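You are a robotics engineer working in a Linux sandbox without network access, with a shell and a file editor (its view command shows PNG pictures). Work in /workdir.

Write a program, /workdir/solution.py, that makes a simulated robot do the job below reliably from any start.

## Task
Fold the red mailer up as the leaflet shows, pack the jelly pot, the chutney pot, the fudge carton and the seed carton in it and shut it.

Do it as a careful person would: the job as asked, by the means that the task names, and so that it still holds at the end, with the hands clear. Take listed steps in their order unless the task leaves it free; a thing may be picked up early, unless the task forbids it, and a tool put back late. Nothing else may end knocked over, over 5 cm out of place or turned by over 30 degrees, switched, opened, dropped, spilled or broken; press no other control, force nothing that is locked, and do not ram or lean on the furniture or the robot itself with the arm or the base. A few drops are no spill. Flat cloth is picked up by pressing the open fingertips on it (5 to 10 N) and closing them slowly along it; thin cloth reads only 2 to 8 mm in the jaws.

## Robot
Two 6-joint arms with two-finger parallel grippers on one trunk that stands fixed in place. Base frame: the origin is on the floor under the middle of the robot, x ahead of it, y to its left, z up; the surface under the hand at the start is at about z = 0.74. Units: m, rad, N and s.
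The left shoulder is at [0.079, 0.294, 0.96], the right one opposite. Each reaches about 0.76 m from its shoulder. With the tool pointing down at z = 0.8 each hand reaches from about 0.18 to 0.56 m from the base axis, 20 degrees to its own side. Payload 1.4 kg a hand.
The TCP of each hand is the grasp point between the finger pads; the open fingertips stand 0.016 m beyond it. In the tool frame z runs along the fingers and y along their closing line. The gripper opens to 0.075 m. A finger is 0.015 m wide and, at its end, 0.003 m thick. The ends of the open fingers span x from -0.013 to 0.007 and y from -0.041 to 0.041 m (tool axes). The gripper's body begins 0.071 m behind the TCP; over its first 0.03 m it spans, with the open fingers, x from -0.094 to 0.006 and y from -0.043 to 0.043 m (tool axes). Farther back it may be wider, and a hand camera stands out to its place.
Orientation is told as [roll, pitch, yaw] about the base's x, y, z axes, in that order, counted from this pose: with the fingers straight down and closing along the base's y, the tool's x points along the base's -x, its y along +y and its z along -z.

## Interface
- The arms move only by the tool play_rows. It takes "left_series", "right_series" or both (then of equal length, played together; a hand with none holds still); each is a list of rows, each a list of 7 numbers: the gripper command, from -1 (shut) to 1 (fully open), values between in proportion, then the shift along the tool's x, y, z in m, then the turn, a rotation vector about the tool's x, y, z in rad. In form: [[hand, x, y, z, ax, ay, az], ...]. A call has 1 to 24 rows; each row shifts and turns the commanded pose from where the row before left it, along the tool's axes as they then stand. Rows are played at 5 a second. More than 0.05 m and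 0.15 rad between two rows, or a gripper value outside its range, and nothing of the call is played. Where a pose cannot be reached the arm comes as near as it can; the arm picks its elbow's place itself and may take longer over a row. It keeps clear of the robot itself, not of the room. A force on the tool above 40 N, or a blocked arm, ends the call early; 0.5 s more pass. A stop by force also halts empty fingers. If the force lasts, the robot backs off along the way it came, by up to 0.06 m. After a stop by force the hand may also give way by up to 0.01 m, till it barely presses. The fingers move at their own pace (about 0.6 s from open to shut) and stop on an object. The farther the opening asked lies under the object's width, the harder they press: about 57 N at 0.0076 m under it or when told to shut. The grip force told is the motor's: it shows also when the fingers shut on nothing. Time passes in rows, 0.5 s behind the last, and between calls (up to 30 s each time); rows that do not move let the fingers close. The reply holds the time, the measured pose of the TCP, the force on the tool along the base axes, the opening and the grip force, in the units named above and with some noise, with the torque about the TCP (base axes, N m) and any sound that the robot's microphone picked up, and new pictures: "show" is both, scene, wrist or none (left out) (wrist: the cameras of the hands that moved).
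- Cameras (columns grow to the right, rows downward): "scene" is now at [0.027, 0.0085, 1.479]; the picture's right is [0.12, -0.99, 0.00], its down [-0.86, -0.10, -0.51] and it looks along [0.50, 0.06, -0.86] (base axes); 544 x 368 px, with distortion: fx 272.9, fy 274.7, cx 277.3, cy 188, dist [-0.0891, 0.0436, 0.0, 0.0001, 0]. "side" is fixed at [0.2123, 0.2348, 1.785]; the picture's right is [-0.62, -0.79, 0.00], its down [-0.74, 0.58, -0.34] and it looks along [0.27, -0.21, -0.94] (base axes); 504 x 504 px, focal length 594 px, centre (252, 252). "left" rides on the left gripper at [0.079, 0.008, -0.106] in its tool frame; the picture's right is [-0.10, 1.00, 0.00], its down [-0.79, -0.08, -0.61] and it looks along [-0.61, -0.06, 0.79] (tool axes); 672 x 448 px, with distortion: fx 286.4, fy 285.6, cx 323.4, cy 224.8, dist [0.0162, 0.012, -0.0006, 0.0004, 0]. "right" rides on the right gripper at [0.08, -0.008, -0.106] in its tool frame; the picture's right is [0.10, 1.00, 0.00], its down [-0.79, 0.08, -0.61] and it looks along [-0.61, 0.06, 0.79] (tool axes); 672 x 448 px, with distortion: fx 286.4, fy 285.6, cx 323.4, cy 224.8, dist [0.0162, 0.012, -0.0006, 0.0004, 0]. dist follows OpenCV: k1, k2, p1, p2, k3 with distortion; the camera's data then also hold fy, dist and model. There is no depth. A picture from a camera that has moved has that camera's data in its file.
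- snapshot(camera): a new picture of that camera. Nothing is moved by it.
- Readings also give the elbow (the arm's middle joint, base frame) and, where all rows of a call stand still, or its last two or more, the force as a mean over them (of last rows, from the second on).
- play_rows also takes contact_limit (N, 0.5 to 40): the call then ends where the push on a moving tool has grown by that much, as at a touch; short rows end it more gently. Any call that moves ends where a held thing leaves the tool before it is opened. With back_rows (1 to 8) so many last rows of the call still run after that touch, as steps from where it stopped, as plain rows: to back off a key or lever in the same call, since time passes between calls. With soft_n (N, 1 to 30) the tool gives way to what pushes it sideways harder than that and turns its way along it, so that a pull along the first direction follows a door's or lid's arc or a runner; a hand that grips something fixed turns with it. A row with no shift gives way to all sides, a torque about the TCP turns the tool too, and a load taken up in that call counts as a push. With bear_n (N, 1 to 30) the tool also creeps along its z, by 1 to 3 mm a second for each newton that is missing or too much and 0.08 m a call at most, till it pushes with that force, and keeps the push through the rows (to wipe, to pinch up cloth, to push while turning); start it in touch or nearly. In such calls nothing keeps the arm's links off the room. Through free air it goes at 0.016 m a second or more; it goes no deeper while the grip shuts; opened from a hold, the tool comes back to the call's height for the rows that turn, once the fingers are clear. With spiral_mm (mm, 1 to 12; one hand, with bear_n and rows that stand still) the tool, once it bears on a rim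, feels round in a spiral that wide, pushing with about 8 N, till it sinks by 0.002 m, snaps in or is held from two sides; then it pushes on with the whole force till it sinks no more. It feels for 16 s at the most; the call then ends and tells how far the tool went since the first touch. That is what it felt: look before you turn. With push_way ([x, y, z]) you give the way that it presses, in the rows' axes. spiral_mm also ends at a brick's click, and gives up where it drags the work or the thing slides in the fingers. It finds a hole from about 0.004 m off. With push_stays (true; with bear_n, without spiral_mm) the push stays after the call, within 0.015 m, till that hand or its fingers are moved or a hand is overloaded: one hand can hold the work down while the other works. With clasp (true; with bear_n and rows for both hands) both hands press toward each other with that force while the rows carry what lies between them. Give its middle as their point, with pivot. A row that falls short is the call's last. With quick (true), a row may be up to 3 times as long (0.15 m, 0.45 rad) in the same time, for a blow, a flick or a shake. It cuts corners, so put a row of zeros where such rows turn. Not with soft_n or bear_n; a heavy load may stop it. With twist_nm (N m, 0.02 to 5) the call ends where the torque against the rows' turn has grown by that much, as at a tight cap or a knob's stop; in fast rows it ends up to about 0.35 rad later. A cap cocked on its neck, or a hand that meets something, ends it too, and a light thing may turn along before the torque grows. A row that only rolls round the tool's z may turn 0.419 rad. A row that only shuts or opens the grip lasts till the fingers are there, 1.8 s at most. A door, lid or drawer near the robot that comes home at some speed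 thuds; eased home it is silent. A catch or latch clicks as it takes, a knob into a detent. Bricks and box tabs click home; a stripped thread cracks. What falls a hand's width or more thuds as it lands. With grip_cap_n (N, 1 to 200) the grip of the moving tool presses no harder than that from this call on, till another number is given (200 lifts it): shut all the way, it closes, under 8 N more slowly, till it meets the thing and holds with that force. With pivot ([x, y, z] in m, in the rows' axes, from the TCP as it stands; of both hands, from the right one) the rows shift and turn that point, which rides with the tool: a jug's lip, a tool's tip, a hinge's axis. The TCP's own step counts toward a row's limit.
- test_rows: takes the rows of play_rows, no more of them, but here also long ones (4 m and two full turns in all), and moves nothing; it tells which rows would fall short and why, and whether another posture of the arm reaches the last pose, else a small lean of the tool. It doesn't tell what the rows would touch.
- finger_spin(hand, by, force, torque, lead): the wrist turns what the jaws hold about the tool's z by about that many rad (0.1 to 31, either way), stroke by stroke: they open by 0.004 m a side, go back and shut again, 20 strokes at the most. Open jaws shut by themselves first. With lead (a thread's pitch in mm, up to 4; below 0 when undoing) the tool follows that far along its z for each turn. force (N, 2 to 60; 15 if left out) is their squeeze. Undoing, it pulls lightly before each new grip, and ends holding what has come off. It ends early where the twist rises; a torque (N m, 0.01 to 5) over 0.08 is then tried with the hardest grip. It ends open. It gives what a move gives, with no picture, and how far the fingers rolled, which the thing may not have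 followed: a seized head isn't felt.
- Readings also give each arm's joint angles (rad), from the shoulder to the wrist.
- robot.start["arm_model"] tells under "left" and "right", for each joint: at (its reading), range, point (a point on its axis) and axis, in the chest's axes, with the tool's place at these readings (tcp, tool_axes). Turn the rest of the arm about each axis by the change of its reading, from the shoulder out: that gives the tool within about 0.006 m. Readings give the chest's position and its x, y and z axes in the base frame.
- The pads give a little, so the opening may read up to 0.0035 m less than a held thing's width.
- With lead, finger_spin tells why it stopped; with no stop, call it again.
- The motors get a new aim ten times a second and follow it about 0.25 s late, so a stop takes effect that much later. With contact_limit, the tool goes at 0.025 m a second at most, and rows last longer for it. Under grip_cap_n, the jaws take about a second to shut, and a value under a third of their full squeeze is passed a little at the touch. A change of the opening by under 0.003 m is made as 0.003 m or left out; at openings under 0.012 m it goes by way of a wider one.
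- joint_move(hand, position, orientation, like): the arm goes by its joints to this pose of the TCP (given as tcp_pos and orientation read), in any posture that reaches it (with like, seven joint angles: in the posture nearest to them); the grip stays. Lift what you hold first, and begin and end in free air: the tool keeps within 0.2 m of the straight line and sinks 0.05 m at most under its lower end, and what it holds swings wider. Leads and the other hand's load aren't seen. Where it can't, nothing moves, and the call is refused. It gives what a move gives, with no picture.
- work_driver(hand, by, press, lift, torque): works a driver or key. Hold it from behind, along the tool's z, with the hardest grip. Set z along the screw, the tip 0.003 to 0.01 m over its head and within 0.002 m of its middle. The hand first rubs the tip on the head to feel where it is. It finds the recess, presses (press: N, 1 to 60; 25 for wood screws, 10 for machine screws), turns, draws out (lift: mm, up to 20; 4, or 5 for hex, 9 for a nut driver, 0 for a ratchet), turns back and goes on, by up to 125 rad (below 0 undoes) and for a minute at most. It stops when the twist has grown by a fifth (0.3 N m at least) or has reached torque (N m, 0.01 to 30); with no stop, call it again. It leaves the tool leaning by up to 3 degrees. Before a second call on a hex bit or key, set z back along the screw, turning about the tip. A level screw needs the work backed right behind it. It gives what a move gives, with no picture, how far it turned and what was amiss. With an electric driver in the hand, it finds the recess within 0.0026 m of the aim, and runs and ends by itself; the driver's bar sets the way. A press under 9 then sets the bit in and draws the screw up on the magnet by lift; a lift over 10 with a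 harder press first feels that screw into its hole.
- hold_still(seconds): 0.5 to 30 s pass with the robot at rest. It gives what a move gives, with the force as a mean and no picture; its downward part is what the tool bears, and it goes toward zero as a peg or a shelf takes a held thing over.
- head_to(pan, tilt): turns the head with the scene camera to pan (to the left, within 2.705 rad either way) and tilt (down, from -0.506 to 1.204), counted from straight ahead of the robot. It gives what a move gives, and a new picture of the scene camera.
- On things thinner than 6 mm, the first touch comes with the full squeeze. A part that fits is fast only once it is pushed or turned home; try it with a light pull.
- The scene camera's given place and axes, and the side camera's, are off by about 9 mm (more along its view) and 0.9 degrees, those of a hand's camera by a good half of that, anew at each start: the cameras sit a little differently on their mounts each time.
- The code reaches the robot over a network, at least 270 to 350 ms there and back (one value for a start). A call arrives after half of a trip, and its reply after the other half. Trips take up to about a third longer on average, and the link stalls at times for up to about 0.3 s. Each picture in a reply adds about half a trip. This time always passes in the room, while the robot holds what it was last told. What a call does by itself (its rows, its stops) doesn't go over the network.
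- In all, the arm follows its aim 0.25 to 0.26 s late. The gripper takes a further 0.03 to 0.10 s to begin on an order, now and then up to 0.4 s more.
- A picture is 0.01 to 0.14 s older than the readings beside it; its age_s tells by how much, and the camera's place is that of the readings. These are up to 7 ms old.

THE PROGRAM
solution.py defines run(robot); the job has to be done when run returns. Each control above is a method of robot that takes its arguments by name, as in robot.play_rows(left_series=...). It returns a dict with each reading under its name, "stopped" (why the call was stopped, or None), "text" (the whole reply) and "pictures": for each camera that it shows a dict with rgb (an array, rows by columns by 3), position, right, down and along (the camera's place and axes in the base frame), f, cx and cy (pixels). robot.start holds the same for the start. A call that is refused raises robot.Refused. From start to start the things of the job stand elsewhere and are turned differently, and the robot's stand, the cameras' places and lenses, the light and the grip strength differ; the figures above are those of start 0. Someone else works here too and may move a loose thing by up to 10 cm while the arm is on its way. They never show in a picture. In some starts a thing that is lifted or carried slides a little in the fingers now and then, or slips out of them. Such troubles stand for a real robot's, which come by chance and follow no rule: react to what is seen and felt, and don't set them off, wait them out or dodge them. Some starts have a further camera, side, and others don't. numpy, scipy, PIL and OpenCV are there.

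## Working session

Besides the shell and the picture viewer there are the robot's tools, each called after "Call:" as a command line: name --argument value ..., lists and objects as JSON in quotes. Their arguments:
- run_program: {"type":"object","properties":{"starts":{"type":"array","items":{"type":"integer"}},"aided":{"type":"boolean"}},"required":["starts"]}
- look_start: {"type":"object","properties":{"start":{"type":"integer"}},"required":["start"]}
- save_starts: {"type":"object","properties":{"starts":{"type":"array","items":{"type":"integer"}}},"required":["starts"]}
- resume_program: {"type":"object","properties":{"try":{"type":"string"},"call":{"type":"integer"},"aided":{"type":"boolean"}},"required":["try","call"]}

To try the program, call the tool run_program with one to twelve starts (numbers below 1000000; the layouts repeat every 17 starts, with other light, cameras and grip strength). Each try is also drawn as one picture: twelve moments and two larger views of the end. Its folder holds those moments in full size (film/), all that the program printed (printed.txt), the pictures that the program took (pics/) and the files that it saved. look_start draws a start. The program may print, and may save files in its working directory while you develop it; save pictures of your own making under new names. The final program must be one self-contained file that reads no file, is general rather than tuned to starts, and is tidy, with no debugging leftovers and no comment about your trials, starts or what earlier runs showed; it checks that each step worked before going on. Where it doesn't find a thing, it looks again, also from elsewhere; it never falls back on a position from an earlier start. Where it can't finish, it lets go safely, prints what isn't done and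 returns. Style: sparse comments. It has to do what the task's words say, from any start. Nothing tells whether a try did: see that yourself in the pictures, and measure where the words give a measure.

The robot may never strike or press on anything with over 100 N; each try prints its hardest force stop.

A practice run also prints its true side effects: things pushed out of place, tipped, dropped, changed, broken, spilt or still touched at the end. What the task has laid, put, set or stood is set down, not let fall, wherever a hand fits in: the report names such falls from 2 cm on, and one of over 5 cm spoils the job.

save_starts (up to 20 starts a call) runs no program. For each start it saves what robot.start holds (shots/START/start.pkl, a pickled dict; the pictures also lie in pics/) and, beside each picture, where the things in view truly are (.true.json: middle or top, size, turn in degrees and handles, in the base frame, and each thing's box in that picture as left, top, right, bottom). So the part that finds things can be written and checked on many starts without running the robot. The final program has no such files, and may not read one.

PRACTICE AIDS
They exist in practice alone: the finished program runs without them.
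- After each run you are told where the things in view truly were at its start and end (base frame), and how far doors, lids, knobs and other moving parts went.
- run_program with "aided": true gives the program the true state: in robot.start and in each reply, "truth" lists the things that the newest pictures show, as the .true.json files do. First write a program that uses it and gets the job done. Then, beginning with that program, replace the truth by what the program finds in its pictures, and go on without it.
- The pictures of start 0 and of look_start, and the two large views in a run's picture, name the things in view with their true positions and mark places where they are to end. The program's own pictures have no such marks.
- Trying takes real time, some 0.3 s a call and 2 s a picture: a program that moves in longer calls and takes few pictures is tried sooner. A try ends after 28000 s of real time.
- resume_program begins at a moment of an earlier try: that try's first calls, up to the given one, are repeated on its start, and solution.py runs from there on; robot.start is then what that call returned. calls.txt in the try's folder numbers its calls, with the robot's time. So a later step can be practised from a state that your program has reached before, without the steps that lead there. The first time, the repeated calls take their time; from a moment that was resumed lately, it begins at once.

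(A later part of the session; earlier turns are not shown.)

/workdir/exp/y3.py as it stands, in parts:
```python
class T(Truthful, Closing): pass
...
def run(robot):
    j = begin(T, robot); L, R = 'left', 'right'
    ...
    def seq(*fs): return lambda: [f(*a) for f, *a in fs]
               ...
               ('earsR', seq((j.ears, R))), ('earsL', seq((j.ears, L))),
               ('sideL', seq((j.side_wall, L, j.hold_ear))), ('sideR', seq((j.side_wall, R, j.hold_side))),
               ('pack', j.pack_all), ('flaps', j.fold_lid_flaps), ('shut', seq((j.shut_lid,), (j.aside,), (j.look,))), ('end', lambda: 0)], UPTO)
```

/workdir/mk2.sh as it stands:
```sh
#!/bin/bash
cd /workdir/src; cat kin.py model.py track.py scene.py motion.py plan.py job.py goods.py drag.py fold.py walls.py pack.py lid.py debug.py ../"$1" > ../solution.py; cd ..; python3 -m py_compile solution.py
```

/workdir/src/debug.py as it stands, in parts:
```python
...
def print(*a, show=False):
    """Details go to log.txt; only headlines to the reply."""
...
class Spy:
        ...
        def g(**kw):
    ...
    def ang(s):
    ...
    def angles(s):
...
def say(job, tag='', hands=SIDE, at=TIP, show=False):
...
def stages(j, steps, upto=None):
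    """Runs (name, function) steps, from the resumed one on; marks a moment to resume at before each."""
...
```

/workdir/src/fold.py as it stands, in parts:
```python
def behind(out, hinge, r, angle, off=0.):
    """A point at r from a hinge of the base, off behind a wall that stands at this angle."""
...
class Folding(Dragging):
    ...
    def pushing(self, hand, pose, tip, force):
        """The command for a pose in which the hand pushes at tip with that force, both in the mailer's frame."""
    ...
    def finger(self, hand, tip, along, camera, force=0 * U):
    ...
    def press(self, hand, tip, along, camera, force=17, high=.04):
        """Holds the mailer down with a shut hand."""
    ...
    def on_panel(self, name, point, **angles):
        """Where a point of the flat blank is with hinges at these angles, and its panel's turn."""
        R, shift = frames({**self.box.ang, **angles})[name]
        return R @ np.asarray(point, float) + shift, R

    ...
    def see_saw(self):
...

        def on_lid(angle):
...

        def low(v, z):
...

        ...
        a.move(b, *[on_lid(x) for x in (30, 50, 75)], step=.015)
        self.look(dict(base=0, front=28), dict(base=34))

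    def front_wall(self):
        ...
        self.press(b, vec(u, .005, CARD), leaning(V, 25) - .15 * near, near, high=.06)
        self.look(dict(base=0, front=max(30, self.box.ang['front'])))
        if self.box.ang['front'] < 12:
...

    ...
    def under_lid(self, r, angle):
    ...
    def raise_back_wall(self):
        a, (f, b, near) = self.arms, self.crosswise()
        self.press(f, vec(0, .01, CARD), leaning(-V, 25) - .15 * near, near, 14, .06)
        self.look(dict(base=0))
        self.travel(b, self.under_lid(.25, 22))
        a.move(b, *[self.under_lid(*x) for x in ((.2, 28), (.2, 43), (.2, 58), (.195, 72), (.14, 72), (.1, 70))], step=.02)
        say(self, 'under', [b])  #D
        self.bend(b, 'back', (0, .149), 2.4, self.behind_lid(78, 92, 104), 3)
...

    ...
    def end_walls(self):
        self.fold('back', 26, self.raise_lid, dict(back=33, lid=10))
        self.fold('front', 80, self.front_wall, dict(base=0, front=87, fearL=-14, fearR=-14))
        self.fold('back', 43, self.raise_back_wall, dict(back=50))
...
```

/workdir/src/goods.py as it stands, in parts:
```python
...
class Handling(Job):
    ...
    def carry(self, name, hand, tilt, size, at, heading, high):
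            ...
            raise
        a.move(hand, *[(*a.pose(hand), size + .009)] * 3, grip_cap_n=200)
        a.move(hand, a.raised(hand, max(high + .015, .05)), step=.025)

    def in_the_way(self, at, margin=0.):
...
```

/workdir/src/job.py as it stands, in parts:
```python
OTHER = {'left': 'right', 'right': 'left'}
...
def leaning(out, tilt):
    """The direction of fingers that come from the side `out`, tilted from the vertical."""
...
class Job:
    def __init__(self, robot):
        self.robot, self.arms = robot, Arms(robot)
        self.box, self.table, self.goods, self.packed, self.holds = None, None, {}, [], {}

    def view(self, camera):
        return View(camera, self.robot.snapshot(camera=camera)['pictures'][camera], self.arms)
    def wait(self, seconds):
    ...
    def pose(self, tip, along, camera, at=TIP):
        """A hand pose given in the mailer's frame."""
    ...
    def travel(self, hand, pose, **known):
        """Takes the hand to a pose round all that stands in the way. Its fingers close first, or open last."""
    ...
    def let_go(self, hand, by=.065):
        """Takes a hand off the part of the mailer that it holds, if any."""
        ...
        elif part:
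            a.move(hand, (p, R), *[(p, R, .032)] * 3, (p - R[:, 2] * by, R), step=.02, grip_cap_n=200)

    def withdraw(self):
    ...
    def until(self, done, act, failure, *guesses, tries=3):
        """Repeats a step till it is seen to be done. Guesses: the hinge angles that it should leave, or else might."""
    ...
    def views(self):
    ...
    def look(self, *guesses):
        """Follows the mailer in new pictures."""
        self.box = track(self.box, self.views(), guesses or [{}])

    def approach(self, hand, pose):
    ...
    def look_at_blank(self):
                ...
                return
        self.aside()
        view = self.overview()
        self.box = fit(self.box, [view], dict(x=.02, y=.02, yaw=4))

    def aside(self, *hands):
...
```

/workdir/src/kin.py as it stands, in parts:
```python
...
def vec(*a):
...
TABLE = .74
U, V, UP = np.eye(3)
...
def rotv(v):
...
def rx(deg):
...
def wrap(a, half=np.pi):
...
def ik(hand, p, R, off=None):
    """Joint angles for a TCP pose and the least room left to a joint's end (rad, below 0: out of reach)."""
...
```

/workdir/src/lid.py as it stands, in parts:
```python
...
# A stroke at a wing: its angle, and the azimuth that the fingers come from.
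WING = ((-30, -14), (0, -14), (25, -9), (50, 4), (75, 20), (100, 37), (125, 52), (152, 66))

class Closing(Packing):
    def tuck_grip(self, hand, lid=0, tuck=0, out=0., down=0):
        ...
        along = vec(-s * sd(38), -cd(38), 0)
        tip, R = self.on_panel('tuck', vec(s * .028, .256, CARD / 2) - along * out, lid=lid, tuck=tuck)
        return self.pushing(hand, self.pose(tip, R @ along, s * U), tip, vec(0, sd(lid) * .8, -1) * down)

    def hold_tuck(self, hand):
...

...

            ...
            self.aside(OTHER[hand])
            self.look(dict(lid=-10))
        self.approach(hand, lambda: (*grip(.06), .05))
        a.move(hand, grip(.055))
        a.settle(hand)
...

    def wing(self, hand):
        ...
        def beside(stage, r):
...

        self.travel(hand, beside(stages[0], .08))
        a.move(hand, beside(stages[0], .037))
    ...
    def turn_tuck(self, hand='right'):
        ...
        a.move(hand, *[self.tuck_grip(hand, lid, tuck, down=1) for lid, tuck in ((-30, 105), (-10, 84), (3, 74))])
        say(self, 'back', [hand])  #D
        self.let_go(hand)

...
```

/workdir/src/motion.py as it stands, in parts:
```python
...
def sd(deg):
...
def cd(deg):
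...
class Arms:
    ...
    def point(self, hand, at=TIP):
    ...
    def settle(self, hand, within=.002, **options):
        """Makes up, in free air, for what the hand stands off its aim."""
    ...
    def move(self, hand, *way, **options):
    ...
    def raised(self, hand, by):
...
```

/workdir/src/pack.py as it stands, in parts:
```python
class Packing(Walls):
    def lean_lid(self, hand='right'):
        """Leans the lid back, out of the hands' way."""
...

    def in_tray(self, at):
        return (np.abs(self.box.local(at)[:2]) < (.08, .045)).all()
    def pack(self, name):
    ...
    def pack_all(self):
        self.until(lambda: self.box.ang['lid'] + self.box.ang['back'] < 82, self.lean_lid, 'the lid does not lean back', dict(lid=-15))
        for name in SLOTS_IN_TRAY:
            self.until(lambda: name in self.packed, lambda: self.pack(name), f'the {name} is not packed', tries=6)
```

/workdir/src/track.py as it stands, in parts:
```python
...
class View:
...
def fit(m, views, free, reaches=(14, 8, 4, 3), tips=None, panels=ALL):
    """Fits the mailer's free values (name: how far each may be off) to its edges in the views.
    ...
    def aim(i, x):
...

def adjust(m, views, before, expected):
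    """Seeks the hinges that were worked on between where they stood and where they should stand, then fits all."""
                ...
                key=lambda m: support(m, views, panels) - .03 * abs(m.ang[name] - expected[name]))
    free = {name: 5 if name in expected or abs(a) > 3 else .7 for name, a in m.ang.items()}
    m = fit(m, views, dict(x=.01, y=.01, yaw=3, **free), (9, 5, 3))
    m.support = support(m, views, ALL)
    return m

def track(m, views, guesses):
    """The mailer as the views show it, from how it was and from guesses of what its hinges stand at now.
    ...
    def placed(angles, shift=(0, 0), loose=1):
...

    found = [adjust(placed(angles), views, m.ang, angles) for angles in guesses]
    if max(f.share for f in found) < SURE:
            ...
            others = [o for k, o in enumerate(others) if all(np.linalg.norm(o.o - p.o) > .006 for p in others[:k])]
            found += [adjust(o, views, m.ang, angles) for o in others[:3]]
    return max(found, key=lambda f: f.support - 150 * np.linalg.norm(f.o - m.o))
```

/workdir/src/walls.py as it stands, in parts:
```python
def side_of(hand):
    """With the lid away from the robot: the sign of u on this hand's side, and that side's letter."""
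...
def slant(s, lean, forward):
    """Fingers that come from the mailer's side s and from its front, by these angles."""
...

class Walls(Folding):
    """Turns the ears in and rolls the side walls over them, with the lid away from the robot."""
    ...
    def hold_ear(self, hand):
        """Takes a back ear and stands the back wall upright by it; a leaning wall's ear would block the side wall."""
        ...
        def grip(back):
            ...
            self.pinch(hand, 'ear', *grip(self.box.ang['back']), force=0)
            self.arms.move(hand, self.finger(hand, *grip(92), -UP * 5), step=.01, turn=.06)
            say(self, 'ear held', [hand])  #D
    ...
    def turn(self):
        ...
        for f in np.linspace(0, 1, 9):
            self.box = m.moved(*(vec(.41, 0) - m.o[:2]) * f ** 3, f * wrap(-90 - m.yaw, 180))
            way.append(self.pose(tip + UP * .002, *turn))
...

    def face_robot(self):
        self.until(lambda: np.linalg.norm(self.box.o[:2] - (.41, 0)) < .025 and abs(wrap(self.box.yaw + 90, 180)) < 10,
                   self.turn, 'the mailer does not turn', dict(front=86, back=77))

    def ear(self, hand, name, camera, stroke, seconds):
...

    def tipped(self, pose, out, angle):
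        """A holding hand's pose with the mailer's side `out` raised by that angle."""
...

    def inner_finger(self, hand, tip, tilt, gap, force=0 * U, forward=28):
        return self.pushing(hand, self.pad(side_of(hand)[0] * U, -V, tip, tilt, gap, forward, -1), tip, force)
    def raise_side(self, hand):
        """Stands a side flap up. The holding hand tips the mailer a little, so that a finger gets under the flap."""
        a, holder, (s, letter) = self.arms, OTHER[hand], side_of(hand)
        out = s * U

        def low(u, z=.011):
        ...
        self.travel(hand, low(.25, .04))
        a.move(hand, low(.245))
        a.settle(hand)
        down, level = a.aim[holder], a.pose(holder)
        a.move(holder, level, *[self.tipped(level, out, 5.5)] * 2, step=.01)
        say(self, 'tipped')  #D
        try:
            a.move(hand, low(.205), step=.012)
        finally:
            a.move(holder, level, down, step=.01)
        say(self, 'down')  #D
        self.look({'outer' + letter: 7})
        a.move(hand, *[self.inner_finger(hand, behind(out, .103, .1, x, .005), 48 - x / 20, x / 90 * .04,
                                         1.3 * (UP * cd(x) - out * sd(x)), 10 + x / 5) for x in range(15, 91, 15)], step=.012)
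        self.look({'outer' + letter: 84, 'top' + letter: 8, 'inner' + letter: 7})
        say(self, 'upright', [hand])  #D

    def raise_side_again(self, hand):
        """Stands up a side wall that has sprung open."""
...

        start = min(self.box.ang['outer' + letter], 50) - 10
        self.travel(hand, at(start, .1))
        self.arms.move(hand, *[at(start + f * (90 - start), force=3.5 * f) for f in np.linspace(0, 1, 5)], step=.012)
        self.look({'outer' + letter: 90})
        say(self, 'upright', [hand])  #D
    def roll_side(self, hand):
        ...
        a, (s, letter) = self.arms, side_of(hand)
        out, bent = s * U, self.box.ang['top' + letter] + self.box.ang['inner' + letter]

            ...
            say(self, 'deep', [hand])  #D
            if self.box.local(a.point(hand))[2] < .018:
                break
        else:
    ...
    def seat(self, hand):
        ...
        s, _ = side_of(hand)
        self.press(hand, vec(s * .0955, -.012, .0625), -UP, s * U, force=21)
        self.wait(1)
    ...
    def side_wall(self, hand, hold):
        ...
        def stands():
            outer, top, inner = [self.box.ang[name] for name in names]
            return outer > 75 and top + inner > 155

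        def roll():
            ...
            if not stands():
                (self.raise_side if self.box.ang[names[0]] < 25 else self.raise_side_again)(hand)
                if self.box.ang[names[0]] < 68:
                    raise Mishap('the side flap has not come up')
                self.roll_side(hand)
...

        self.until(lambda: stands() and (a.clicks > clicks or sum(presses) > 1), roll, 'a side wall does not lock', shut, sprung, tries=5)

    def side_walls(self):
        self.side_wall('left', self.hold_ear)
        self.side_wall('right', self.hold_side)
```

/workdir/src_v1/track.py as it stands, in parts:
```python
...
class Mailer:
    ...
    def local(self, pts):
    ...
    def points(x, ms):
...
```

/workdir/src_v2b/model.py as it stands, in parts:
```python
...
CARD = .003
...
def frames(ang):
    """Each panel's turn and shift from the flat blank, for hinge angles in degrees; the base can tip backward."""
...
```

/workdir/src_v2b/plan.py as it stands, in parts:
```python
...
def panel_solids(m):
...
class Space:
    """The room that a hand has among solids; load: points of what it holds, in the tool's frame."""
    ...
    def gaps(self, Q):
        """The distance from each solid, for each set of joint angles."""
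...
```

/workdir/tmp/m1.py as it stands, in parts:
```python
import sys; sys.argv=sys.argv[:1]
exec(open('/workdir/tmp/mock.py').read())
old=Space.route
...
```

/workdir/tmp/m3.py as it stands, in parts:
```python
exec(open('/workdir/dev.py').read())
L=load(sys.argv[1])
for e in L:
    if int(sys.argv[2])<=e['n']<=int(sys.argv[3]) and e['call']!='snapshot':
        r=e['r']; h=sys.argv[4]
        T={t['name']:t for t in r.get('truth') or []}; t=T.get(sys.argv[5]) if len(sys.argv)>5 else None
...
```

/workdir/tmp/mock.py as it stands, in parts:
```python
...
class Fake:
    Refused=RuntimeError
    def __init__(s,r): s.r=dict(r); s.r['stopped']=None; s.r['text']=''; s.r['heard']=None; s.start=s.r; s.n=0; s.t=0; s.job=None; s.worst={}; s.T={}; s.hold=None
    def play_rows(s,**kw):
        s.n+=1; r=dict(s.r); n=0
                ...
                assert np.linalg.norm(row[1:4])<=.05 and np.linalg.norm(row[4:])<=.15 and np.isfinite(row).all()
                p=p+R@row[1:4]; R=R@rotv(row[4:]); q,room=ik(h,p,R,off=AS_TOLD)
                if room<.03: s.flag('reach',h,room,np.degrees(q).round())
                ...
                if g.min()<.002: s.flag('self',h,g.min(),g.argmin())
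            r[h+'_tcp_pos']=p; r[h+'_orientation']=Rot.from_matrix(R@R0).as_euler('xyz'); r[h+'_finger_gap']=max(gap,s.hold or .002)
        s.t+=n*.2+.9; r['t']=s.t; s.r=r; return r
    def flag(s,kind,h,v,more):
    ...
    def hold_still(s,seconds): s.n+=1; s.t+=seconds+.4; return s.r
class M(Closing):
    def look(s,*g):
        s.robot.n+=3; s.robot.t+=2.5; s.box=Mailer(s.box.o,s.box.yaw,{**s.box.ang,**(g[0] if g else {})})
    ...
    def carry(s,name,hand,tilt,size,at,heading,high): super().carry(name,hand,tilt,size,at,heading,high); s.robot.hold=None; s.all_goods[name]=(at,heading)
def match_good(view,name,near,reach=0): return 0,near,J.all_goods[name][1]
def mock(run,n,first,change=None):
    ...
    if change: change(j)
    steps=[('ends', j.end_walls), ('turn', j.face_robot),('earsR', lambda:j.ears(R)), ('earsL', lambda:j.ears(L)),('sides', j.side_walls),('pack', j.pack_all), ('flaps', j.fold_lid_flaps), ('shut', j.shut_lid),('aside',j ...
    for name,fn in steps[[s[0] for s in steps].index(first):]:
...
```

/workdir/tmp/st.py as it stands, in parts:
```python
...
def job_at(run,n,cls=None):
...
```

```bash
cd /workdir; cp -r src src_v3a; python3 - <<'E'
def sub(f,*pairs):
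    s=open('src/'+f).read()
    for a,b in pairs:
        assert s.count(a)==1,(f,a,s.count(a)); s=s.replace(a,b)
    open('src/'+f,'w').write(s)
sub('track.py',
("def adjust(m, views, before, expected):","def adjust(m, views, before, expected, known):"),
("for name, a in m.ang.items()}\n    m = fit(m, views, dict(x=.01","for name, a in m.ang.items()\n            if name in expected or name not in known}\n    m = fit(m, views, dict(x=.01"),
("def track(m, views, guesses):","def track(m, views, guesses, known):"),
("adjust(placed(angles), views, m.ang, angles)","adjust(placed(angles), views, m.ang, angles, known)"),
("adjust(o, views, m.ang, angles)","adjust(o, views, m.ang, angles, known)"))
sub('job.py',
("""        self.box, self.table, self.goods, self.packed, self.holds = None, None, {}, [], {}
""","""        self.box, self.table, self.goods, self.packed, self.holds = None, None, {}, [], {}
        self.known = {'base': 0.}
"""),
('''        """Follows the mailer in new pictures."""
        self.box = track(self.box, self.views(), guesses or [{}])
''','''        """Follows the mailer in new pictures. A half raised lid may tip it backward."""
        m, guesses = Mailer(self.box.o, self.box.yaw, {**self.box.ang, **self.known}), list(guesses or [{}])
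        if not self.holds:
            guesses += [{**g, 'base': 32} for g in guesses if 20 < g.get('back', m.ang['back']) < 42]
        self.box = track(m, self.views(), guesses, self.known)
'''),
("""            a.move(hand, (p, R), *[(p, R, .032)] * 3, (p - R[:, 2] * by, R), step=.02, grip_cap_n=200)
""","""            a.move(hand, (p, R), *[(p, R, .032)] * 2)
            a.move(hand, (p - R[:, 2] * by, R), step=.02, grip_cap_n=200)
"""))
sub('goods.py',
("""        a.move(hand, *[(*a.pose(hand), size + .009)] * 3, grip_cap_n=200)
        a.move(hand, a.raised(hand, max(high + .015, .05)), step=.025)
""","""        above = (*a.raised(hand, max(high + .015, .05)), size + .009)
        a.trail[hand] = [above]
        a.move(hand, a.pose(hand), *[(*a.pose(hand), size + .009)] * 3)
        a.move(hand, above, step=.025, grip_cap_n=200)
"""))
sub('fold.py',
("frames({**self.box.ang, **angles})[name]","frames({**self.box.ang, **self.known, **angles})[name]"),
("self.look(dict(base=0, front=28), dict(base=34))","self.look(dict(front=28))"),
("self.look(dict(base=0, front=max(30, self.box.ang['front'])))","self.look(dict(front=max(30, self.box.ang['front'])))"),
("""        self.press(f, vec(0, .01, CARD), leaning(-V, 25) - .15 * near, near, 14, .06)
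        self.look(dict(base=0))
        self.travel(b, self.under_lid(.25, 22))
        a.move(b, *[self.under_lid(*x) for x in ((.2, 28), (.2, 43), (.2, 58), (.195, 72), (.14, 72), (.1, 70))], step=.02)
""","""        self.travel(b, self.under_lid(.265, 9))
        a.move(b, *[self.under_lid(*x) for x in ((.255, 3), (.2, 4), (.2, 20), (.2, 38))], step=.02)
        self.press(f, vec(0, .01, CARD), leaning(-V, 25) - .15 * near, near, 14, .06)
        self.look()
        a.move(b, *[self.under_lid(*x) for x in ((.2, 43), (.2, 58), (.195, 72), (.14, 72), (.1, 70))], step=.02)
"""),
("""        self.press(f, vec(0, .01, CARD), leaning(-V, 25)""","""        self.look(dict(back=max(33, self.box.ang['back'])))
        self.press(f, vec(0, .01, CARD), leaning(-V, 25)"""),
("dict(base=0, front=87,","dict(front=87,"))
sub('walls.py',
("self.finger(hand, *grip(92), -UP * 5)","self.finger(hand, *grip(92), -UP * 8)"),
("""    def tipped(self""",'''    def lean_lid(self, hand='left'):
        """Leans the lid back, out of the way of the side flaps and the hands."""
        a, (s, _) = self.arms, side_of(hand)

        def at(angle, r=.09):
            return self.finger(hand, vec(s * .04, .0575 + r * sd(angle), .06 + r * cd(angle)), slant(s, 20, 62), -V)

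        self.hold_ear(OTHER[hand])
        self.travel(hand, at(-40, .11))
        a.move(hand, *[at(x) for x in (-20, 0, 20, 42)], step=.02)
        self.wait(3)
        say(self, 'leant')  #D
        a.move(hand, at(20), at(-10), at(-40, .11), step=.025)

    def tipped(self'''),
('''        """Stands a side flap up. The holding hand tips the mailer a little, so that a finger gets under the flap."""
        a, holder, (s, letter) = self.arms, OTHER[hand], side_of(hand)
        out = s * U
''','''        """Stands a side flap up. The holding hand tips the mailer a little, so that a finger gets under the flap."""
        a, holder, (s, letter) = self.arms, OTHER[hand], side_of(hand)
        out, bent = s * U, self.bent(letter)
'''),
("""        a.move(hand, low(.245))
        a.settle(hand)
        down, level = a.aim[holder], a.pose(holder)
        a.move(holder, level, *[self.tipped(level, out, 5.5)] * 2, step=.01)
        say(self, 'tipped')  #D
        try:
            a.move(hand, low(.205), step=.012)
        finally:
            a.move(holder, level, down, step=.01)
        say(self, 'down')  #D
        self.look({'outer' + letter: 7})
        a.move(hand, *[self.inner_finger(hand, behind(out, .103, .1, x, .005), 48 - x / 20, x / 90 * .04,
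                                         1.3 * (UP * cd(x) - out * sd(x)), 10 + x / 5) for x in range(15, 91, 15)], step=.012)
        self.look({'outer' + letter: 84, 'top' + letter: 8, 'inner' + letter: 7})
        say(self, 'upright', [hand])  #D
""","""        a.move(hand, low(.245))
        a.settle(hand)
        if self.box.ang['outer' + letter] < 18:
            down, level = a.aim[holder], a.pose(holder)
            a.move(holder, level, *[self.tipped(level, out, 5.5)] * 2, step=.01)
            say(self, 'tipped')  #D
            try:
                a.move(hand, low(.205), step=.012)
            finally:
                a.move(holder, level, down, step=.01)
            say(self, 'down')  #D
            self.look({'outer' + letter: 7})
        a.move(hand, *[self.inner_finger(hand, behind(out, .103, .1 - bent / 4000, x * (1 + bent / 270), .005), 48 - x / 20, x / 90 * .04,
                                         1.3 * (UP * cd(x) - out * sd(x)), 10 + x / 5) for x in range(15, 91, 15)], step=.012)
        self.look({'outer' + letter: 85, **({} if bent > 15 else {'top' + letter: 8, 'inner' + letter: 7})})
        say(self, 'upright', [hand])  #D
"""),
("""        start = min(self.box.ang['outer' + letter], 50) - 10
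        self.travel(hand, at(start, .1))
""","""        start = min(self.box.ang['outer' + letter], 50) - 10
        p, R, gap = at(start)
        self.travel(hand, (p - R[:, 2] * .07, R, gap))
"""),
("""    def inner_finger(self""","""    def bent(self, letter):
        return max(0, self.box.ang['top' + letter] + self.box.ang['inner' + letter])

    def inner_finger(self"""),
("out, bent = s * U, self.box.ang['top' + letter] + self.box.ang['inner' + letter]","out, bent = s * U, self.bent(letter)"),
("""            if self.box.local(a.point(hand))[2] < .018:
""","""            u, _, z = self.box.local(a.point(hand))
            if z < .018 and s * u < .11:
"""),
("vec(s * .0955, -.012, .0625), -UP, s * U, force=21)","vec(s * .0955, -.008, .0625), slant(0, 0, 8), s * U, force=21)"),
("""            outer, top, inner = [self.box.ang[name] for name in names]
            return outer > 75 and top + inner > 155
""","""            return self.box.ang[names[0]] > 74 and self.bent(letter) > 142
"""),
("""                (self.raise_side if self.box.ang[names[0]] < 25 else self.raise_side_again)(hand)
                if self.box.ang[names[0]] < 68:
""","""                (self.raise_side if self.bent(letter) < 60 else self.raise_side_again)(hand)
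                if self.box.ang[names[0]] < 72 or abs(self.box.local(a.point(hand))[0]) > .143:
"""),
("""roll, 'a side wall does not lock', shut, sprung, tries=5)
""","""roll, 'a side wall does not lock', shut, sprung, tries=5)
        self.known.update(zip(names, (89.6, 86, 94)), **dict.fromkeys(('front', 'back', 'fear' + letter, 'bear' + letter), 89.4))
"""),
("""    def side_walls(self):
""","""    def side_walls(self):
        self.until(lambda: self.box.ang['lid'] < -3, self.lean_lid, 'the lid does not lean back', dict(lid=-14))
"""))
s=open('src/pack.py').read()
a=s.index("    def lean_lid"); b=s.index("    def in_tray")
s=s[:a]+s[b:]
s=s.replace("""        self.until(lambda: self.box.ang['lid'] + self.box.ang['back'] < 82, self.lean_lid, 'the lid does not lean back', dict(lid=-15))
""","""        self.aside()
""")
open('src/pack.py','w').write(s)
s=open('exp/y3.py').read()
s=s.replace("('sideL', seq(","('lean', lambda: j.until(lambda: j.box.ang['lid'] < -3, j.lean_lid, 'the lid does not lean back', dict(lid=-14))), ('sideL', seq(")
open('exp/y3.py','w').write(s)
E
grep -n "^def adjust" -A20 src/track.py; grep -n "base=0" src/*.py
```

```text
265:def adjust(m, views, before, expected, known):
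266-    """Seeks the hinges that were worked on between where they stood and where they should stand, then fits all."""
267-    moved = carried_by(expected)
268-    if expected:
269-        m = max((m.moved(**{n: f * (before[n] - a) for n, a in expected.items()}) for f in np.arange(0, 1.01, .1)),
270-                key=lambda m: support(m, views, moved))
271-    for name in [name for name in expected if 'top' not in name]:
272-        panels, low, high = carried_by([name]), *sorted((before[name], expected[name]))
273-        turns = np.arange(low - 15, high + 20, 2 if panels.sum() > 3 else 4) - m.ang[name]
274-        m = max((m.moved(**{name: t}) for t in turns),
275-                key=lambda m: support(m, views, panels) - .03 * abs(m.ang[name] - expected[name]))
276-    free = {name: 5 if name in expected or abs(a) > 3 else .7 for name, a in m.ang.items()
277-            if name in expected or name not in known}
278-    m = fit(m, views, dict(x=.01, y=.01, yaw=3, **free), (9, 5, 3))
279-    m.support = support(m, views, ALL)
280-    return m
281-
282-
283-def track(m, views, guesses, known):
284-    """The mailer as the views show it, from how it was and from guesses of what its hinges stand at now.
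285-    It is sought all round if it isn't about where it was."""
```

```bash
cd /workdir; python3 - <<'E'
def sub(f,*pairs):
    s=open('src/'+f).read()
    for a,b in pairs:
        assert s.count(a)==1,(f,a,s.count(a)); s=s.replace(a,b)
    open('src/'+f,'w').write(s)
sub('job.py',("""        m, guesses = Mailer(self.box.o, self.box.yaw, {**self.box.ang, **self.known}), list(guesses or [{}])
""","""        m = Mailer(self.box.o, self.box.yaw, {**self.box.ang, **self.known})
        guesses = [{name: a for name, a in g.items() if name not in self.known} for g in guesses or [{}]]
"""))
sub('fold.py',("self.look(dict(back=max(33, self.box.ang['back'])))","self.look()"))
E
cat > tmp/sub.py <<'E'
def sub(f,*pairs):
    s=open('/workdir/src/'+f).read()
    for a,b in pairs:
        assert s.count(a)==1,(f,a,s.count(a)); s=s.replace(a,b)
    open('/workdir/src/'+f,'w').write(s)
E
python3 - <<'E'
s=open('/workdir/tmp/mock.py').read()
s=s.replace("""p=p+R@row[1:4]; R=R@rotv(row[4:]); q,room""","""p=p+R@row[1:4]; R=R@rotv(row[4:]); q,room""")
s=s.replace("""            r[h+'_tcp_pos']=p;""","""                if s.job.box and s.watch:
                    sol=panel_solids(s.job.box); nm=list(sol); sp=Space(h,gap,list(sol.values())); sp.points=sp.points[sp.points[:,2]<-.05]; sp.radii=sp.radii[-len(sp.points)-12:]
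                    g=sp.gaps(q[None])[0]
                    if g.min()<.003: s.flag('body '+nm[g.argmin()],h,g.min(),'')
            r[h+'_tcp_pos']=p;""").replace("s.hold=None\n    def play","s.hold=None; s.watch=os.environ.get('W')\n    def play")
s=s.replace("class M(Closing):","class M(Closing):\n    def pushing(s,hand,pose,tip,force): return pose")
s=s.replace("def match_good(","_p=print\ndef print(*a,**k):\n    if not(a and str(a[0]).endswith(('pot','carton'))): _p(*a,**k)\ndef match_good(")
open('/workdir/tmp/mock.py','w').write(s)
E
W=1 python3 tmp/mock.py 063_start16 129 ends;  python3 tmp/mock.py 063_start0 151 ends
```

```text
ends 121 214s cpu 4 | turn 143 265s cpu 3 | earsR 209 369s cpu 1 | earsL 278 480s cpu 1 | sides 421 692s cpu 6 | pack 499 850s cpu 5 | flaps 593 1006s cpu 4 | shut 622 1055s cpu 1 | aside 625 1068s cpu 0 | 
   ('body tuck', 'right', 'end_walls/front_wall/see_saw') -0.002 
   ('body front', 'left', 'front_wall/bend/push_flap') -0.002 
   ('body front', 'left', 'end_walls/front_wall/bend') -0.002 
   ('body front', 'left', 'end_walls/raise_back_wall/press') -0.002 
   ('body tuck', 'right', 'mock/end_walls/raise_back_wall') -0.002 
   ('body lid', 'right', 'mock/end_walls/raise_back_wall') -0.002 
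   ('body tuck', 'right', 'raise_back_wall/bend/push_flap') -0.002 
   ('body lid', 'right', 'raise_back_wall/bend/push_flap') -0.002 
   ('body lid', 'right', 'end_walls/raise_back_wall/bend') 0.000 
   ('body tuck', 'right', 'end_walls/raise_back_wall/bend') -0.002 
   ('body front', 'left', 'end_walls/raise_back_wall/let_go') -0.001 
   ('body lid', 'right', 'back_wall/bend/push_flap') -0.002 
   ('body tuck', 'right', 'back_wall/bend/push_flap') -0.035 
   ('body tuck', 'right', 'end_walls/back_wall/bend') -0.027 
   ('body wingL', 'right', 'end_walls/back_wall/bend') -0.002 
   ('body lid', 'right', 'end_walls/back_wall/bend') -0.002 
   ('body lid', 'right', 'mock/end_walls/back_wall') -0.001 
   ('body tuck', 'right', 'mock/end_walls/back_wall') -0.002 
   ('self', 'right', 'ear/bend/push_flap') -0.006 5
   ('self', 'right', 'ears/ear/bend') -0.006 5
   ('self', 'left', 'ear/bend/push_flap') -0.006 5
   ('self', 'left', 'ears/ear/bend') -0.006 5
   ('body fearR', 'right', 'side_walls/lean_lid/hold_ear') 0.002 
   ('body tuck', 'left', 'mock/side_walls/lean_lid') -0.002 
   ('body lid', 'left', 'mock/side_walls/lean_lid') -0.002 
   ('body fearR', 'right', 'side_wall/roll/raise_side') -0.001 
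   ('body innerL', 'left', 'side_wall/roll/roll_side') -0.002 
   ('body topL', 'left', 'side_wall/roll/roll_side') -0.002 
   ('body fearL', 'left', 'side_wall/roll/roll_side') -0.002 
   ('body innerL', 'left', 'roll/roll_side/let_go') -0.005 
   ('body fearL', 'left', 'roll/roll_side/let_go') -0.002 
   ('body innerR', 'right', 'side_wall/roll/roll_side') -0.002 
   ('body topR', 'right', 'side_wall/roll/roll_side') -0.002 
   ('body fearR', 'right', 'side_wall/roll/roll_side') -0.002 
   ('body front', 'right', 'side_wall/roll/roll_side') -0.002 
   ('body innerR', 'right', 'roll/roll_side/let_go') -0.003 
   ('body outerR', 'right', 'roll/roll_side/let_go') -0.002 
   ('body lid', 'left', 'pack/carry/carry') -0.002 
   ('body innerL', 'left', 'pack/carry/carry') -0.000 
   ('body topL', 'left', 'pack/carry/carry') -0.002 
   ('body topR', 'right', 'pack/carry/carry') -0.002 
   ('body outerR', 'right', 'pack/carry/carry') -0.002 
   ('body lid', 'right', 'pack/carry/carry') 0.002 
   ('reach', 'left', 'hold_tuck/approach/travel') -0.281 [ 17.  63.  14. 104.  50. -67.]
   ('reach', 'left', 'fold_lid_flaps/wing/hold_tuck') -0.264 [ 18.  63.  14. 103.  50. -66.]
   ('reach', 'left', 'wing/hold_tuck/settle') -0.279 [ 18.  63.  14. 104.  51. -66.]
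   ('body tuck', 'left', 'fold_lid_flaps/wing/hold_tuck') 0.002 
   ('reach', 'right', 'hold_tuck/approach/travel') -0.203 [ 20.  60.  14.  98.  54. -67.]
   ('reach', 'right', 'fold_lid_flaps/wing/hold_tuck') -0.210 [ 23.  63.  14.  92.  55. -63.]
   ('reach', 'right', 'wing/hold_tuck/settle') -0.210 [ 21.  61.  14.  97.  54. -67.]
   ('reach', 'left', 'fold_lid_flaps/wing/travel') 0.028 [   5.   60.   47.   86.   41. -105.]
   ('body wingR', 'right', 'mock/fold_lid_flaps/turn_tuck') -0.002 
   ('body lid', 'right', 'mock/fold_lid_flaps/turn_tuck') -0.002 
   ('self', 'right', 'fold_lid_flaps/turn_tuck/let_go') 0.001 0
   ('body tuck', 'right', 'mock/shut_lid/shut') 0.002 
   ('body tuck', 'left', 'mock/shut_lid/shut') -0.002 
   ('self', 'left', 'mock/shut_lid/shut') 0.002 5
ends 123 217s cpu 3 | turn 145 267s cpu 2 | earsR 211 372s cpu 1 | earsL 280 483s cpu 1 | sides 423 695s cpu 5 | pack 500 853s cpu 4 | flaps 594 1009s cpu 4 | shut 623 1058s cpu 1 | aside 626 1071s cpu 0 | 
   ('self', 'left', 'raise_back_wall/bend/push_flap') 0.002 5
   ('self', 'left', 'end_walls/raise_back_wall/bend') 0.002 5
   ('self', 'right', 'ear/bend/push_flap') -0.006 5
   ('self', 'right', 'ears/ear/bend') -0.006 5
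   ('self', 'left', 'ear/bend/push_flap') -0.006 5
   ('self', 'left', 'ears/ear/bend') -0.006 5
   ('reach', 'left', 'hold_tuck/approach/travel') -0.299 [ 18.  63.  14. 105.  51. -68.]
   ('reach', 'left', 'fold_lid_flaps/wing/hold_tuck') -0.283 [ 19.  63.  14. 104.  51. -68.]
   ('reach', 'left', 'wing/hold_tuck/settle') -0.295 [ 18.  63.  14. 105.  51. -68.]
   ('reach', 'right', 'fold_lid_flaps/wing/travel') 0.002 [   4.   60.   47.   88.   40. -105.]
   ('reach', 'right', 'hold_tuck/approach/travel') -0.264 [ 18.  62.  14. 103.  50. -66.]
   ('reach', 'right', 'fold_lid_flaps/wing/hold_tuck') -0.247 [ 19.  62.  14. 102.  50. -65.]
   ('reach', 'right', 'wing/hold_tuck/settle') -0.256 [ 18.  61.  14. 103.  49. -66.]
   ('reach', 'left', 'fold_lid_flaps/wing/travel') 0.014 [   5.   59.   48.   87.   42. -106.]
   ('self', 'right', 'fold_lid_flaps/turn_tuck/let_go') -0.000 0
```

```bash
cd /workdir; cat > tmp/m2.py <<'E'
exec(open('/workdir/tmp/st.py').read())
j=job_at('063_start16',508); print(j.box.o,j.box.yaw)
for x in (.40,.42):
  j.box=Mailer((x,0,TABLE),-90,j.box.ang)
  for tilt in (38,48):
    for lid,ori in ((0,0),(-7,-7),(-7,0),(-14,-14),(-14,0),(-14,6),(-20,0)):
        out=[]
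        for o in (0,.045,.06):
            s=-1; along=vec(-s*sd(tilt),-cd(tilt),0)
            tip,_=j.on_panel('tuck',vec(s*.028,.256,CARD/2)-along*o,lid=lid,tuck=0); R=j.on_panel('tuck',(0,0,0),lid=ori,tuck=0)[1]
            q,room=ik('left',*j.pose(tip,R@along,s*U)); out.append(f'{room:.2f}')
        print(x,tilt,lid,ori,out,np.degrees(q).round())
E
python3 tmp/m2.py
```

```text
[0.43 0.   0.74] -95.27394268859877
0.4 38 0 0 ['0.47', '0.30', '0.24'] [ 21.  36.  56.  74.  55. -63.]
0.4 38 -7 -7 ['0.16', '-0.22', '-0.28'] [ 19.  60.  14. 101.  53. -65.]
0.4 38 -7 0 ['0.41', '0.22', '0.14'] [ 20.  43.  44.  80.  55. -65.]
0.4 38 -14 -14 ['-0.45', '-0.62', '-0.68'] [ 18.  63.  14. 105.  50. -67.]
0.4 38 -14 0 ['0.35', '0.11', '-0.06'] [ 19.  55.  22.  90.  55. -66.]
0.4 38 -14 6 ['0.55', '0.36', '0.28'] [ 20.  42.  48.  72.  57. -65.]
0.4 38 -20 0 ['0.27', '-0.25', '-0.33'] [ 18.  61.  14.  93.  55. -66.]
0.4 48 0 0 ['0.66', '0.49', '0.42'] [ 16.  31.  70.  64.  45. -65.]
0.4 48 -7 -7 ['0.41', '0.20', '0.12'] [ 15.  46.  45.  81.  43. -67.]
0.4 48 -7 0 ['0.61', '0.42', '0.35'] [ 16.  37.  61.  68.  45. -66.]
0.4 48 -14 -14 ['-0.21', '-0.36', '-0.42'] [ 14.  64.  14. 102.  41. -69.]
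0.4 48 -14 0 ['0.56', '0.36', '0.28'] [ 15.  43.  50.  72.  45. -67.]
0.4 48 -14 6 ['0.74', '0.55', '0.48'] [ 16.  36.  63.  61.  47. -67.]
0.4 48 -20 0 ['0.52', '0.29', '0.20'] [ 14.  50.  40.  77.  45. -68.]
0.42 38 0 0 ['0.39', '0.22', '0.15'] [ 20.  42.  45.  80.  55. -64.]
0.42 38 -7 -7 ['-0.25', '-0.39', '-0.45'] [ 18.  61.  14. 100.  53. -66.]
0.42 38 -7 0 ['0.32', '0.08', '-0.08'] [ 19.  55.  21.  91.  55. -66.]
0.42 38 -14 -14 ['-0.63', '-0.80', '-0.86'] [ 17.  64.  14. 105.  51. -68.]
0.42 38 -14 0 ['0.14', '-0.30', '-0.37'] [ 18.  61.  14.  94.  55. -67.]
0.42 38 -14 6 ['0.47', '0.24', '0.11'] [ 19.  51.  32.  79.  57. -66.]
0.42 38 -20 0 ['-0.24', '-0.43', '-0.50'] [ 18.  62.  14.  93.  55. -67.]
0.42 48 0 0 ['0.60', '0.42', '0.35'] [ 16.  36.  61.  68.  45. -66.]
0.42 48 -7 -7 ['0.29', '0.05', '-0.08'] [ 14.  58.  22.  93.  43. -68.]
0.42 48 -7 0 ['0.53', '0.34', '0.26'] [ 15.  43.  50.  73.  45. -67.]
0.42 48 -14 -14 ['-0.40', '-0.55', '-0.60'] [ 13.  65.  14. 102.  41. -69.]
0.42 48 -14 0 ['0.47', '0.24', '0.14'] [ 14.  52.  34.  80.  45. -68.]
0.42 48 -14 6 ['0.66', '0.47', '0.39'] [ 15.  42.  53.  65.  46. -68.]
0.42 48 -20 0 ['0.33', '-0.05', '-0.26'] [ 14.  64.  14.  89.  45. -69.]
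```

```bash
cd /workdir; python3 - <<'E'
exec(open('tmp/sub.py').read())
sub('lid.py',
("""        tip, R = self.on_panel('tuck', vec(s * .028, .256, CARD / 2) - along * out, lid=lid, tuck=tuck)
        return self.pushing(hand, self.pose(tip, R @ along, s * U), tip, vec(0, sd(lid) * .8, -1) * down)
""","""        tip, _ = self.on_panel('tuck', (s * .028, .256, CARD / 2), lid=lid, tuck=tuck)
        along = rx(90 + max(lid + tuck, 4 * (lid < 0))) @ along
        return self.pushing(hand, self.pose(tip - along * out, along, s * U), tip, vec(0, sd(lid) * .8, -1) * down)
"""),
("grip(.06), .05))","grip(.05), .05))"),("a.move(hand, grip(.055))","a.move(hand, grip(.047))"))
sub('walls.py',
("(-20, 0, 20, 42)","(-20, 0, 20, 37)"),("dict(lid=-14)","dict(lid=-10)"),
("""    def face_robot(self):
        self.until(lambda: np.linalg.norm(self.box.o[:2] - (.41, 0)) < .025 and abs(wrap(self.box.yaw + 90, 180)) < 10,
                   self.turn, 'the mailer does not turn', dict(front=86, back=77))
""","""    def face_robot(self, within=.02, **angles):
        self.until(lambda: np.linalg.norm((self.box.o - HOME)[:2] * (1, .6)) < within and abs(wrap(self.box.yaw + 90, 180)) < 400 * within,
                   self.turn, 'the mailer does not come into place', angles)
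"""),
("(vec(.41, 0) - m.o[:2])","(HOME - m.o)[:2]"),
("class Walls(Folding):","HOME = vec(.405, 0, TABLE)\n\n\nclass Walls(Folding):"))
sub('pack.py',("        self.aside()\n","        self.face_robot(.011)\n        self.aside()\n"))
s=open('exp/y3.py').read().replace("dict(lid=-14)","dict(lid=-10)").replace("('turn', j.face_robot)","('turn', lambda: j.face_robot(front=86, back=77))"); open('exp/y3.py','w').write(s)
E
sed -n '/def turn/,/def face_robot/p' src/walls.py
cat > tmp/m1.py <<'E'
import sys; sys.argv=sys.argv[:1]
exec(open('/workdir/tmp/mock.py').read())
for x,y,yaw,lid in ((.405,0,-90,-10),(.416,0,-94,-17),(.394,0,-86,-4),(.41,.015,-86,-14),(.4,-.015,-94,-14)):
    def ch(j):
        j.box=Mailer((x,y,TABLE),yaw,{**j.box.ang,'lid':lid}); j.face_robot=lambda *a,**k:0; j.holds={}
        j.box.ang.update(topL=86,innerL=94,topR=86,innerR=94,outerR=90,outerL=90,fearL=90,fearR=90,bearL=90,bearR=90,back=89.4)
    print(x,y,yaw,lid)
    try: mock('063_start16',515,'pack',ch)
    except Trouble as e: print(e)
E
python3 tmp/m1.py
```

```text
    def turn(self):
        """Takes the mailer by its front wall and turns its lid away from the robot."""
        a, hand = self.arms, 'left' if cd(self.box.yaw) > 0 else 'right'
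        s, _ = side_of(hand)
        tip, turn, way = vec(0, -.061, .027), (slant(s, 18, 0), s * U), []
        self.aside()
        self.pinch(hand, 'front', tip, *turn, force=0)
        m = self.box
        for f in np.linspace(0, 1, 9):
            self.box = m.moved(*(HOME - m.o)[:2] * f ** 3, f * wrap(-90 - m.yaw, 180))
            way.append(self.pose(tip + UP * .002, *turn))
        try:
            a.move(hand, *way, self.pose(tip, *turn), turn=.08)
        finally:
            closing = a.pose(hand)[1] @ way[0][1].T
            yaw = m.yaw + np.degrees(np.arctan2(closing[1, 0], closing[0, 0]))
            self.box = Mailer((*(a.point(hand) - rz(yaw) @ tip)[:2], TABLE), yaw, m.ang)
        say(self, 'turned', [hand])  #D
        self.aside()

    def face_robot(self, within=.02, **angles):
0.405 0 -90 -10
pack 76 152s cpu 13 | flaps 170 306s cpu 1 | shut 199 356s cpu 1 | aside 202 368s cpu 0 | 
   ('self', 'right', 'fold_lid_flaps/turn_tuck/let_go') -0.002 0
0.416 0 -94 -17
pack 3 9s cpu 0 | flaps 97 163s cpu 1 | shut 126 213s cpu 1 | aside 129 226s cpu 0 | 
   ('reach', 'left', 'fold_lid_flaps/wing/travel') -0.317 [   5.   77.   14.  106.   42. -110.]
   ('reach', 'left', 'mock/fold_lid_flaps/wing') -0.156 [   8.   69.   28.   97.   42. -107.]
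   ('reach', 'left', 'fold_lid_flaps/wing/settle') 0.002 [   9.   62.   42.   88.   42. -103.]
   ('self', 'right', 'fold_lid_flaps/turn_tuck/let_go') -0.002 0
0.394 0 -86 -4
pack 3 9s cpu 1 | flaps 96 162s cpu 1 | shut 125 212s cpu 1 | aside 128 224s cpu 0 | 
   ('self', 'right', 'fold_lid_flaps/turn_tuck/let_go') -0.003 0
   ('self', 'right', 'mock/shut_lid/shut') 0.001 0
0.41 0.015 -86 -14
pack 3 8s cpu 0 | flaps 96 162s cpu 1 | shut 125 211s cpu 1 | aside 128 224s cpu 0 | 
   ('reach', 'right', 'fold_lid_flaps/wing/travel') -0.025 [   9.   65.   36.   89.   44. -109.]
   ('self', 'right', 'fold_lid_flaps/turn_tuck/let_go') 0.002 0
0.4 -0.015 -94 -14
pack 3 9s cpu 1 | flaps 97 164s cpu 1 | shut 126 213s cpu 1 | aside 129 226s cpu 0 | 
   ('reach', 'left', 'fold_lid_flaps/wing/travel') -0.119 [   7.   67.   33.   95.   42. -107.]
   ('reach', 'left', 'mock/fold_lid_flaps/wing') 0.030 [  10.   60.   46.   86.   41. -104.]
   ('self', 'right', 'fold_lid_flaps/turn_tuck/let_go') -0.005 0
   ('self', 'right', 'mock/shut_lid/shut') 0.000 0
```

```bash
cd /workdir; python3 - <<'E'
exec(open('tmp/sub.py').read())
sub('lid.py',("WING = ((-30, -14),","WING = ((-24, -12),"),("beside(stages[0], .08))","beside(stages[0], .066))"),
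("        say(self, 'back', [hand])  #D\n        self.let_go(hand)","        say(self, 'back', [hand])  #D\n        self.let_go(hand, .05)"))
E
python3 tmp/m1.py | grep -v "^pack"; python3 tmp/mock.py 063_start0 151 ends | head -3; ./mk2.sh exp/y3.py; python3 tmp/undef.py
```

```text
0.405 0 -90 -10
   ('self', 'right', 'fold_lid_flaps/turn_tuck/let_go') -0.002 0
0.416 0 -94 -17
   ('reach', 'left', 'fold_lid_flaps/wing/travel') -0.065 [   6.   65.   37.   92.   42. -106.]
   ('self', 'right', 'fold_lid_flaps/turn_tuck/let_go') -0.001 0
0.394 0 -86 -4
   ('self', 'right', 'fold_lid_flaps/turn_tuck/let_go') -0.003 0
   ('self', 'right', 'mock/shut_lid/shut') 0.001 0
0.41 0.015 -86 -14
0.4 -0.015 -94 -14
   ('self', 'right', 'fold_lid_flaps/turn_tuck/let_go') -0.005 0
   ('self', 'right', 'mock/shut_lid/shut') 0.000 0
ends 123 217s cpu 3 | turn 145 267s cpu 2 | earsR 211 372s cpu 1 | earsL 280 483s cpu 1 | sides 423 695s cpu 6 | pack 501 854s cpu 12 | flaps 593 1005s cpu 1 | shut 622 1055s cpu 1 | aside 625 1067s cpu 0 | 
   ('self', 'left', 'raise_back_wall/bend/push_flap') 0.002 5
   ('self', 'left', 'end_walls/raise_back_wall/bend') 0.002 5
unused globals ['os', 'run', 'ry']
unused methods ['on_level', 'side_walls']
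unknown self attrs []
```

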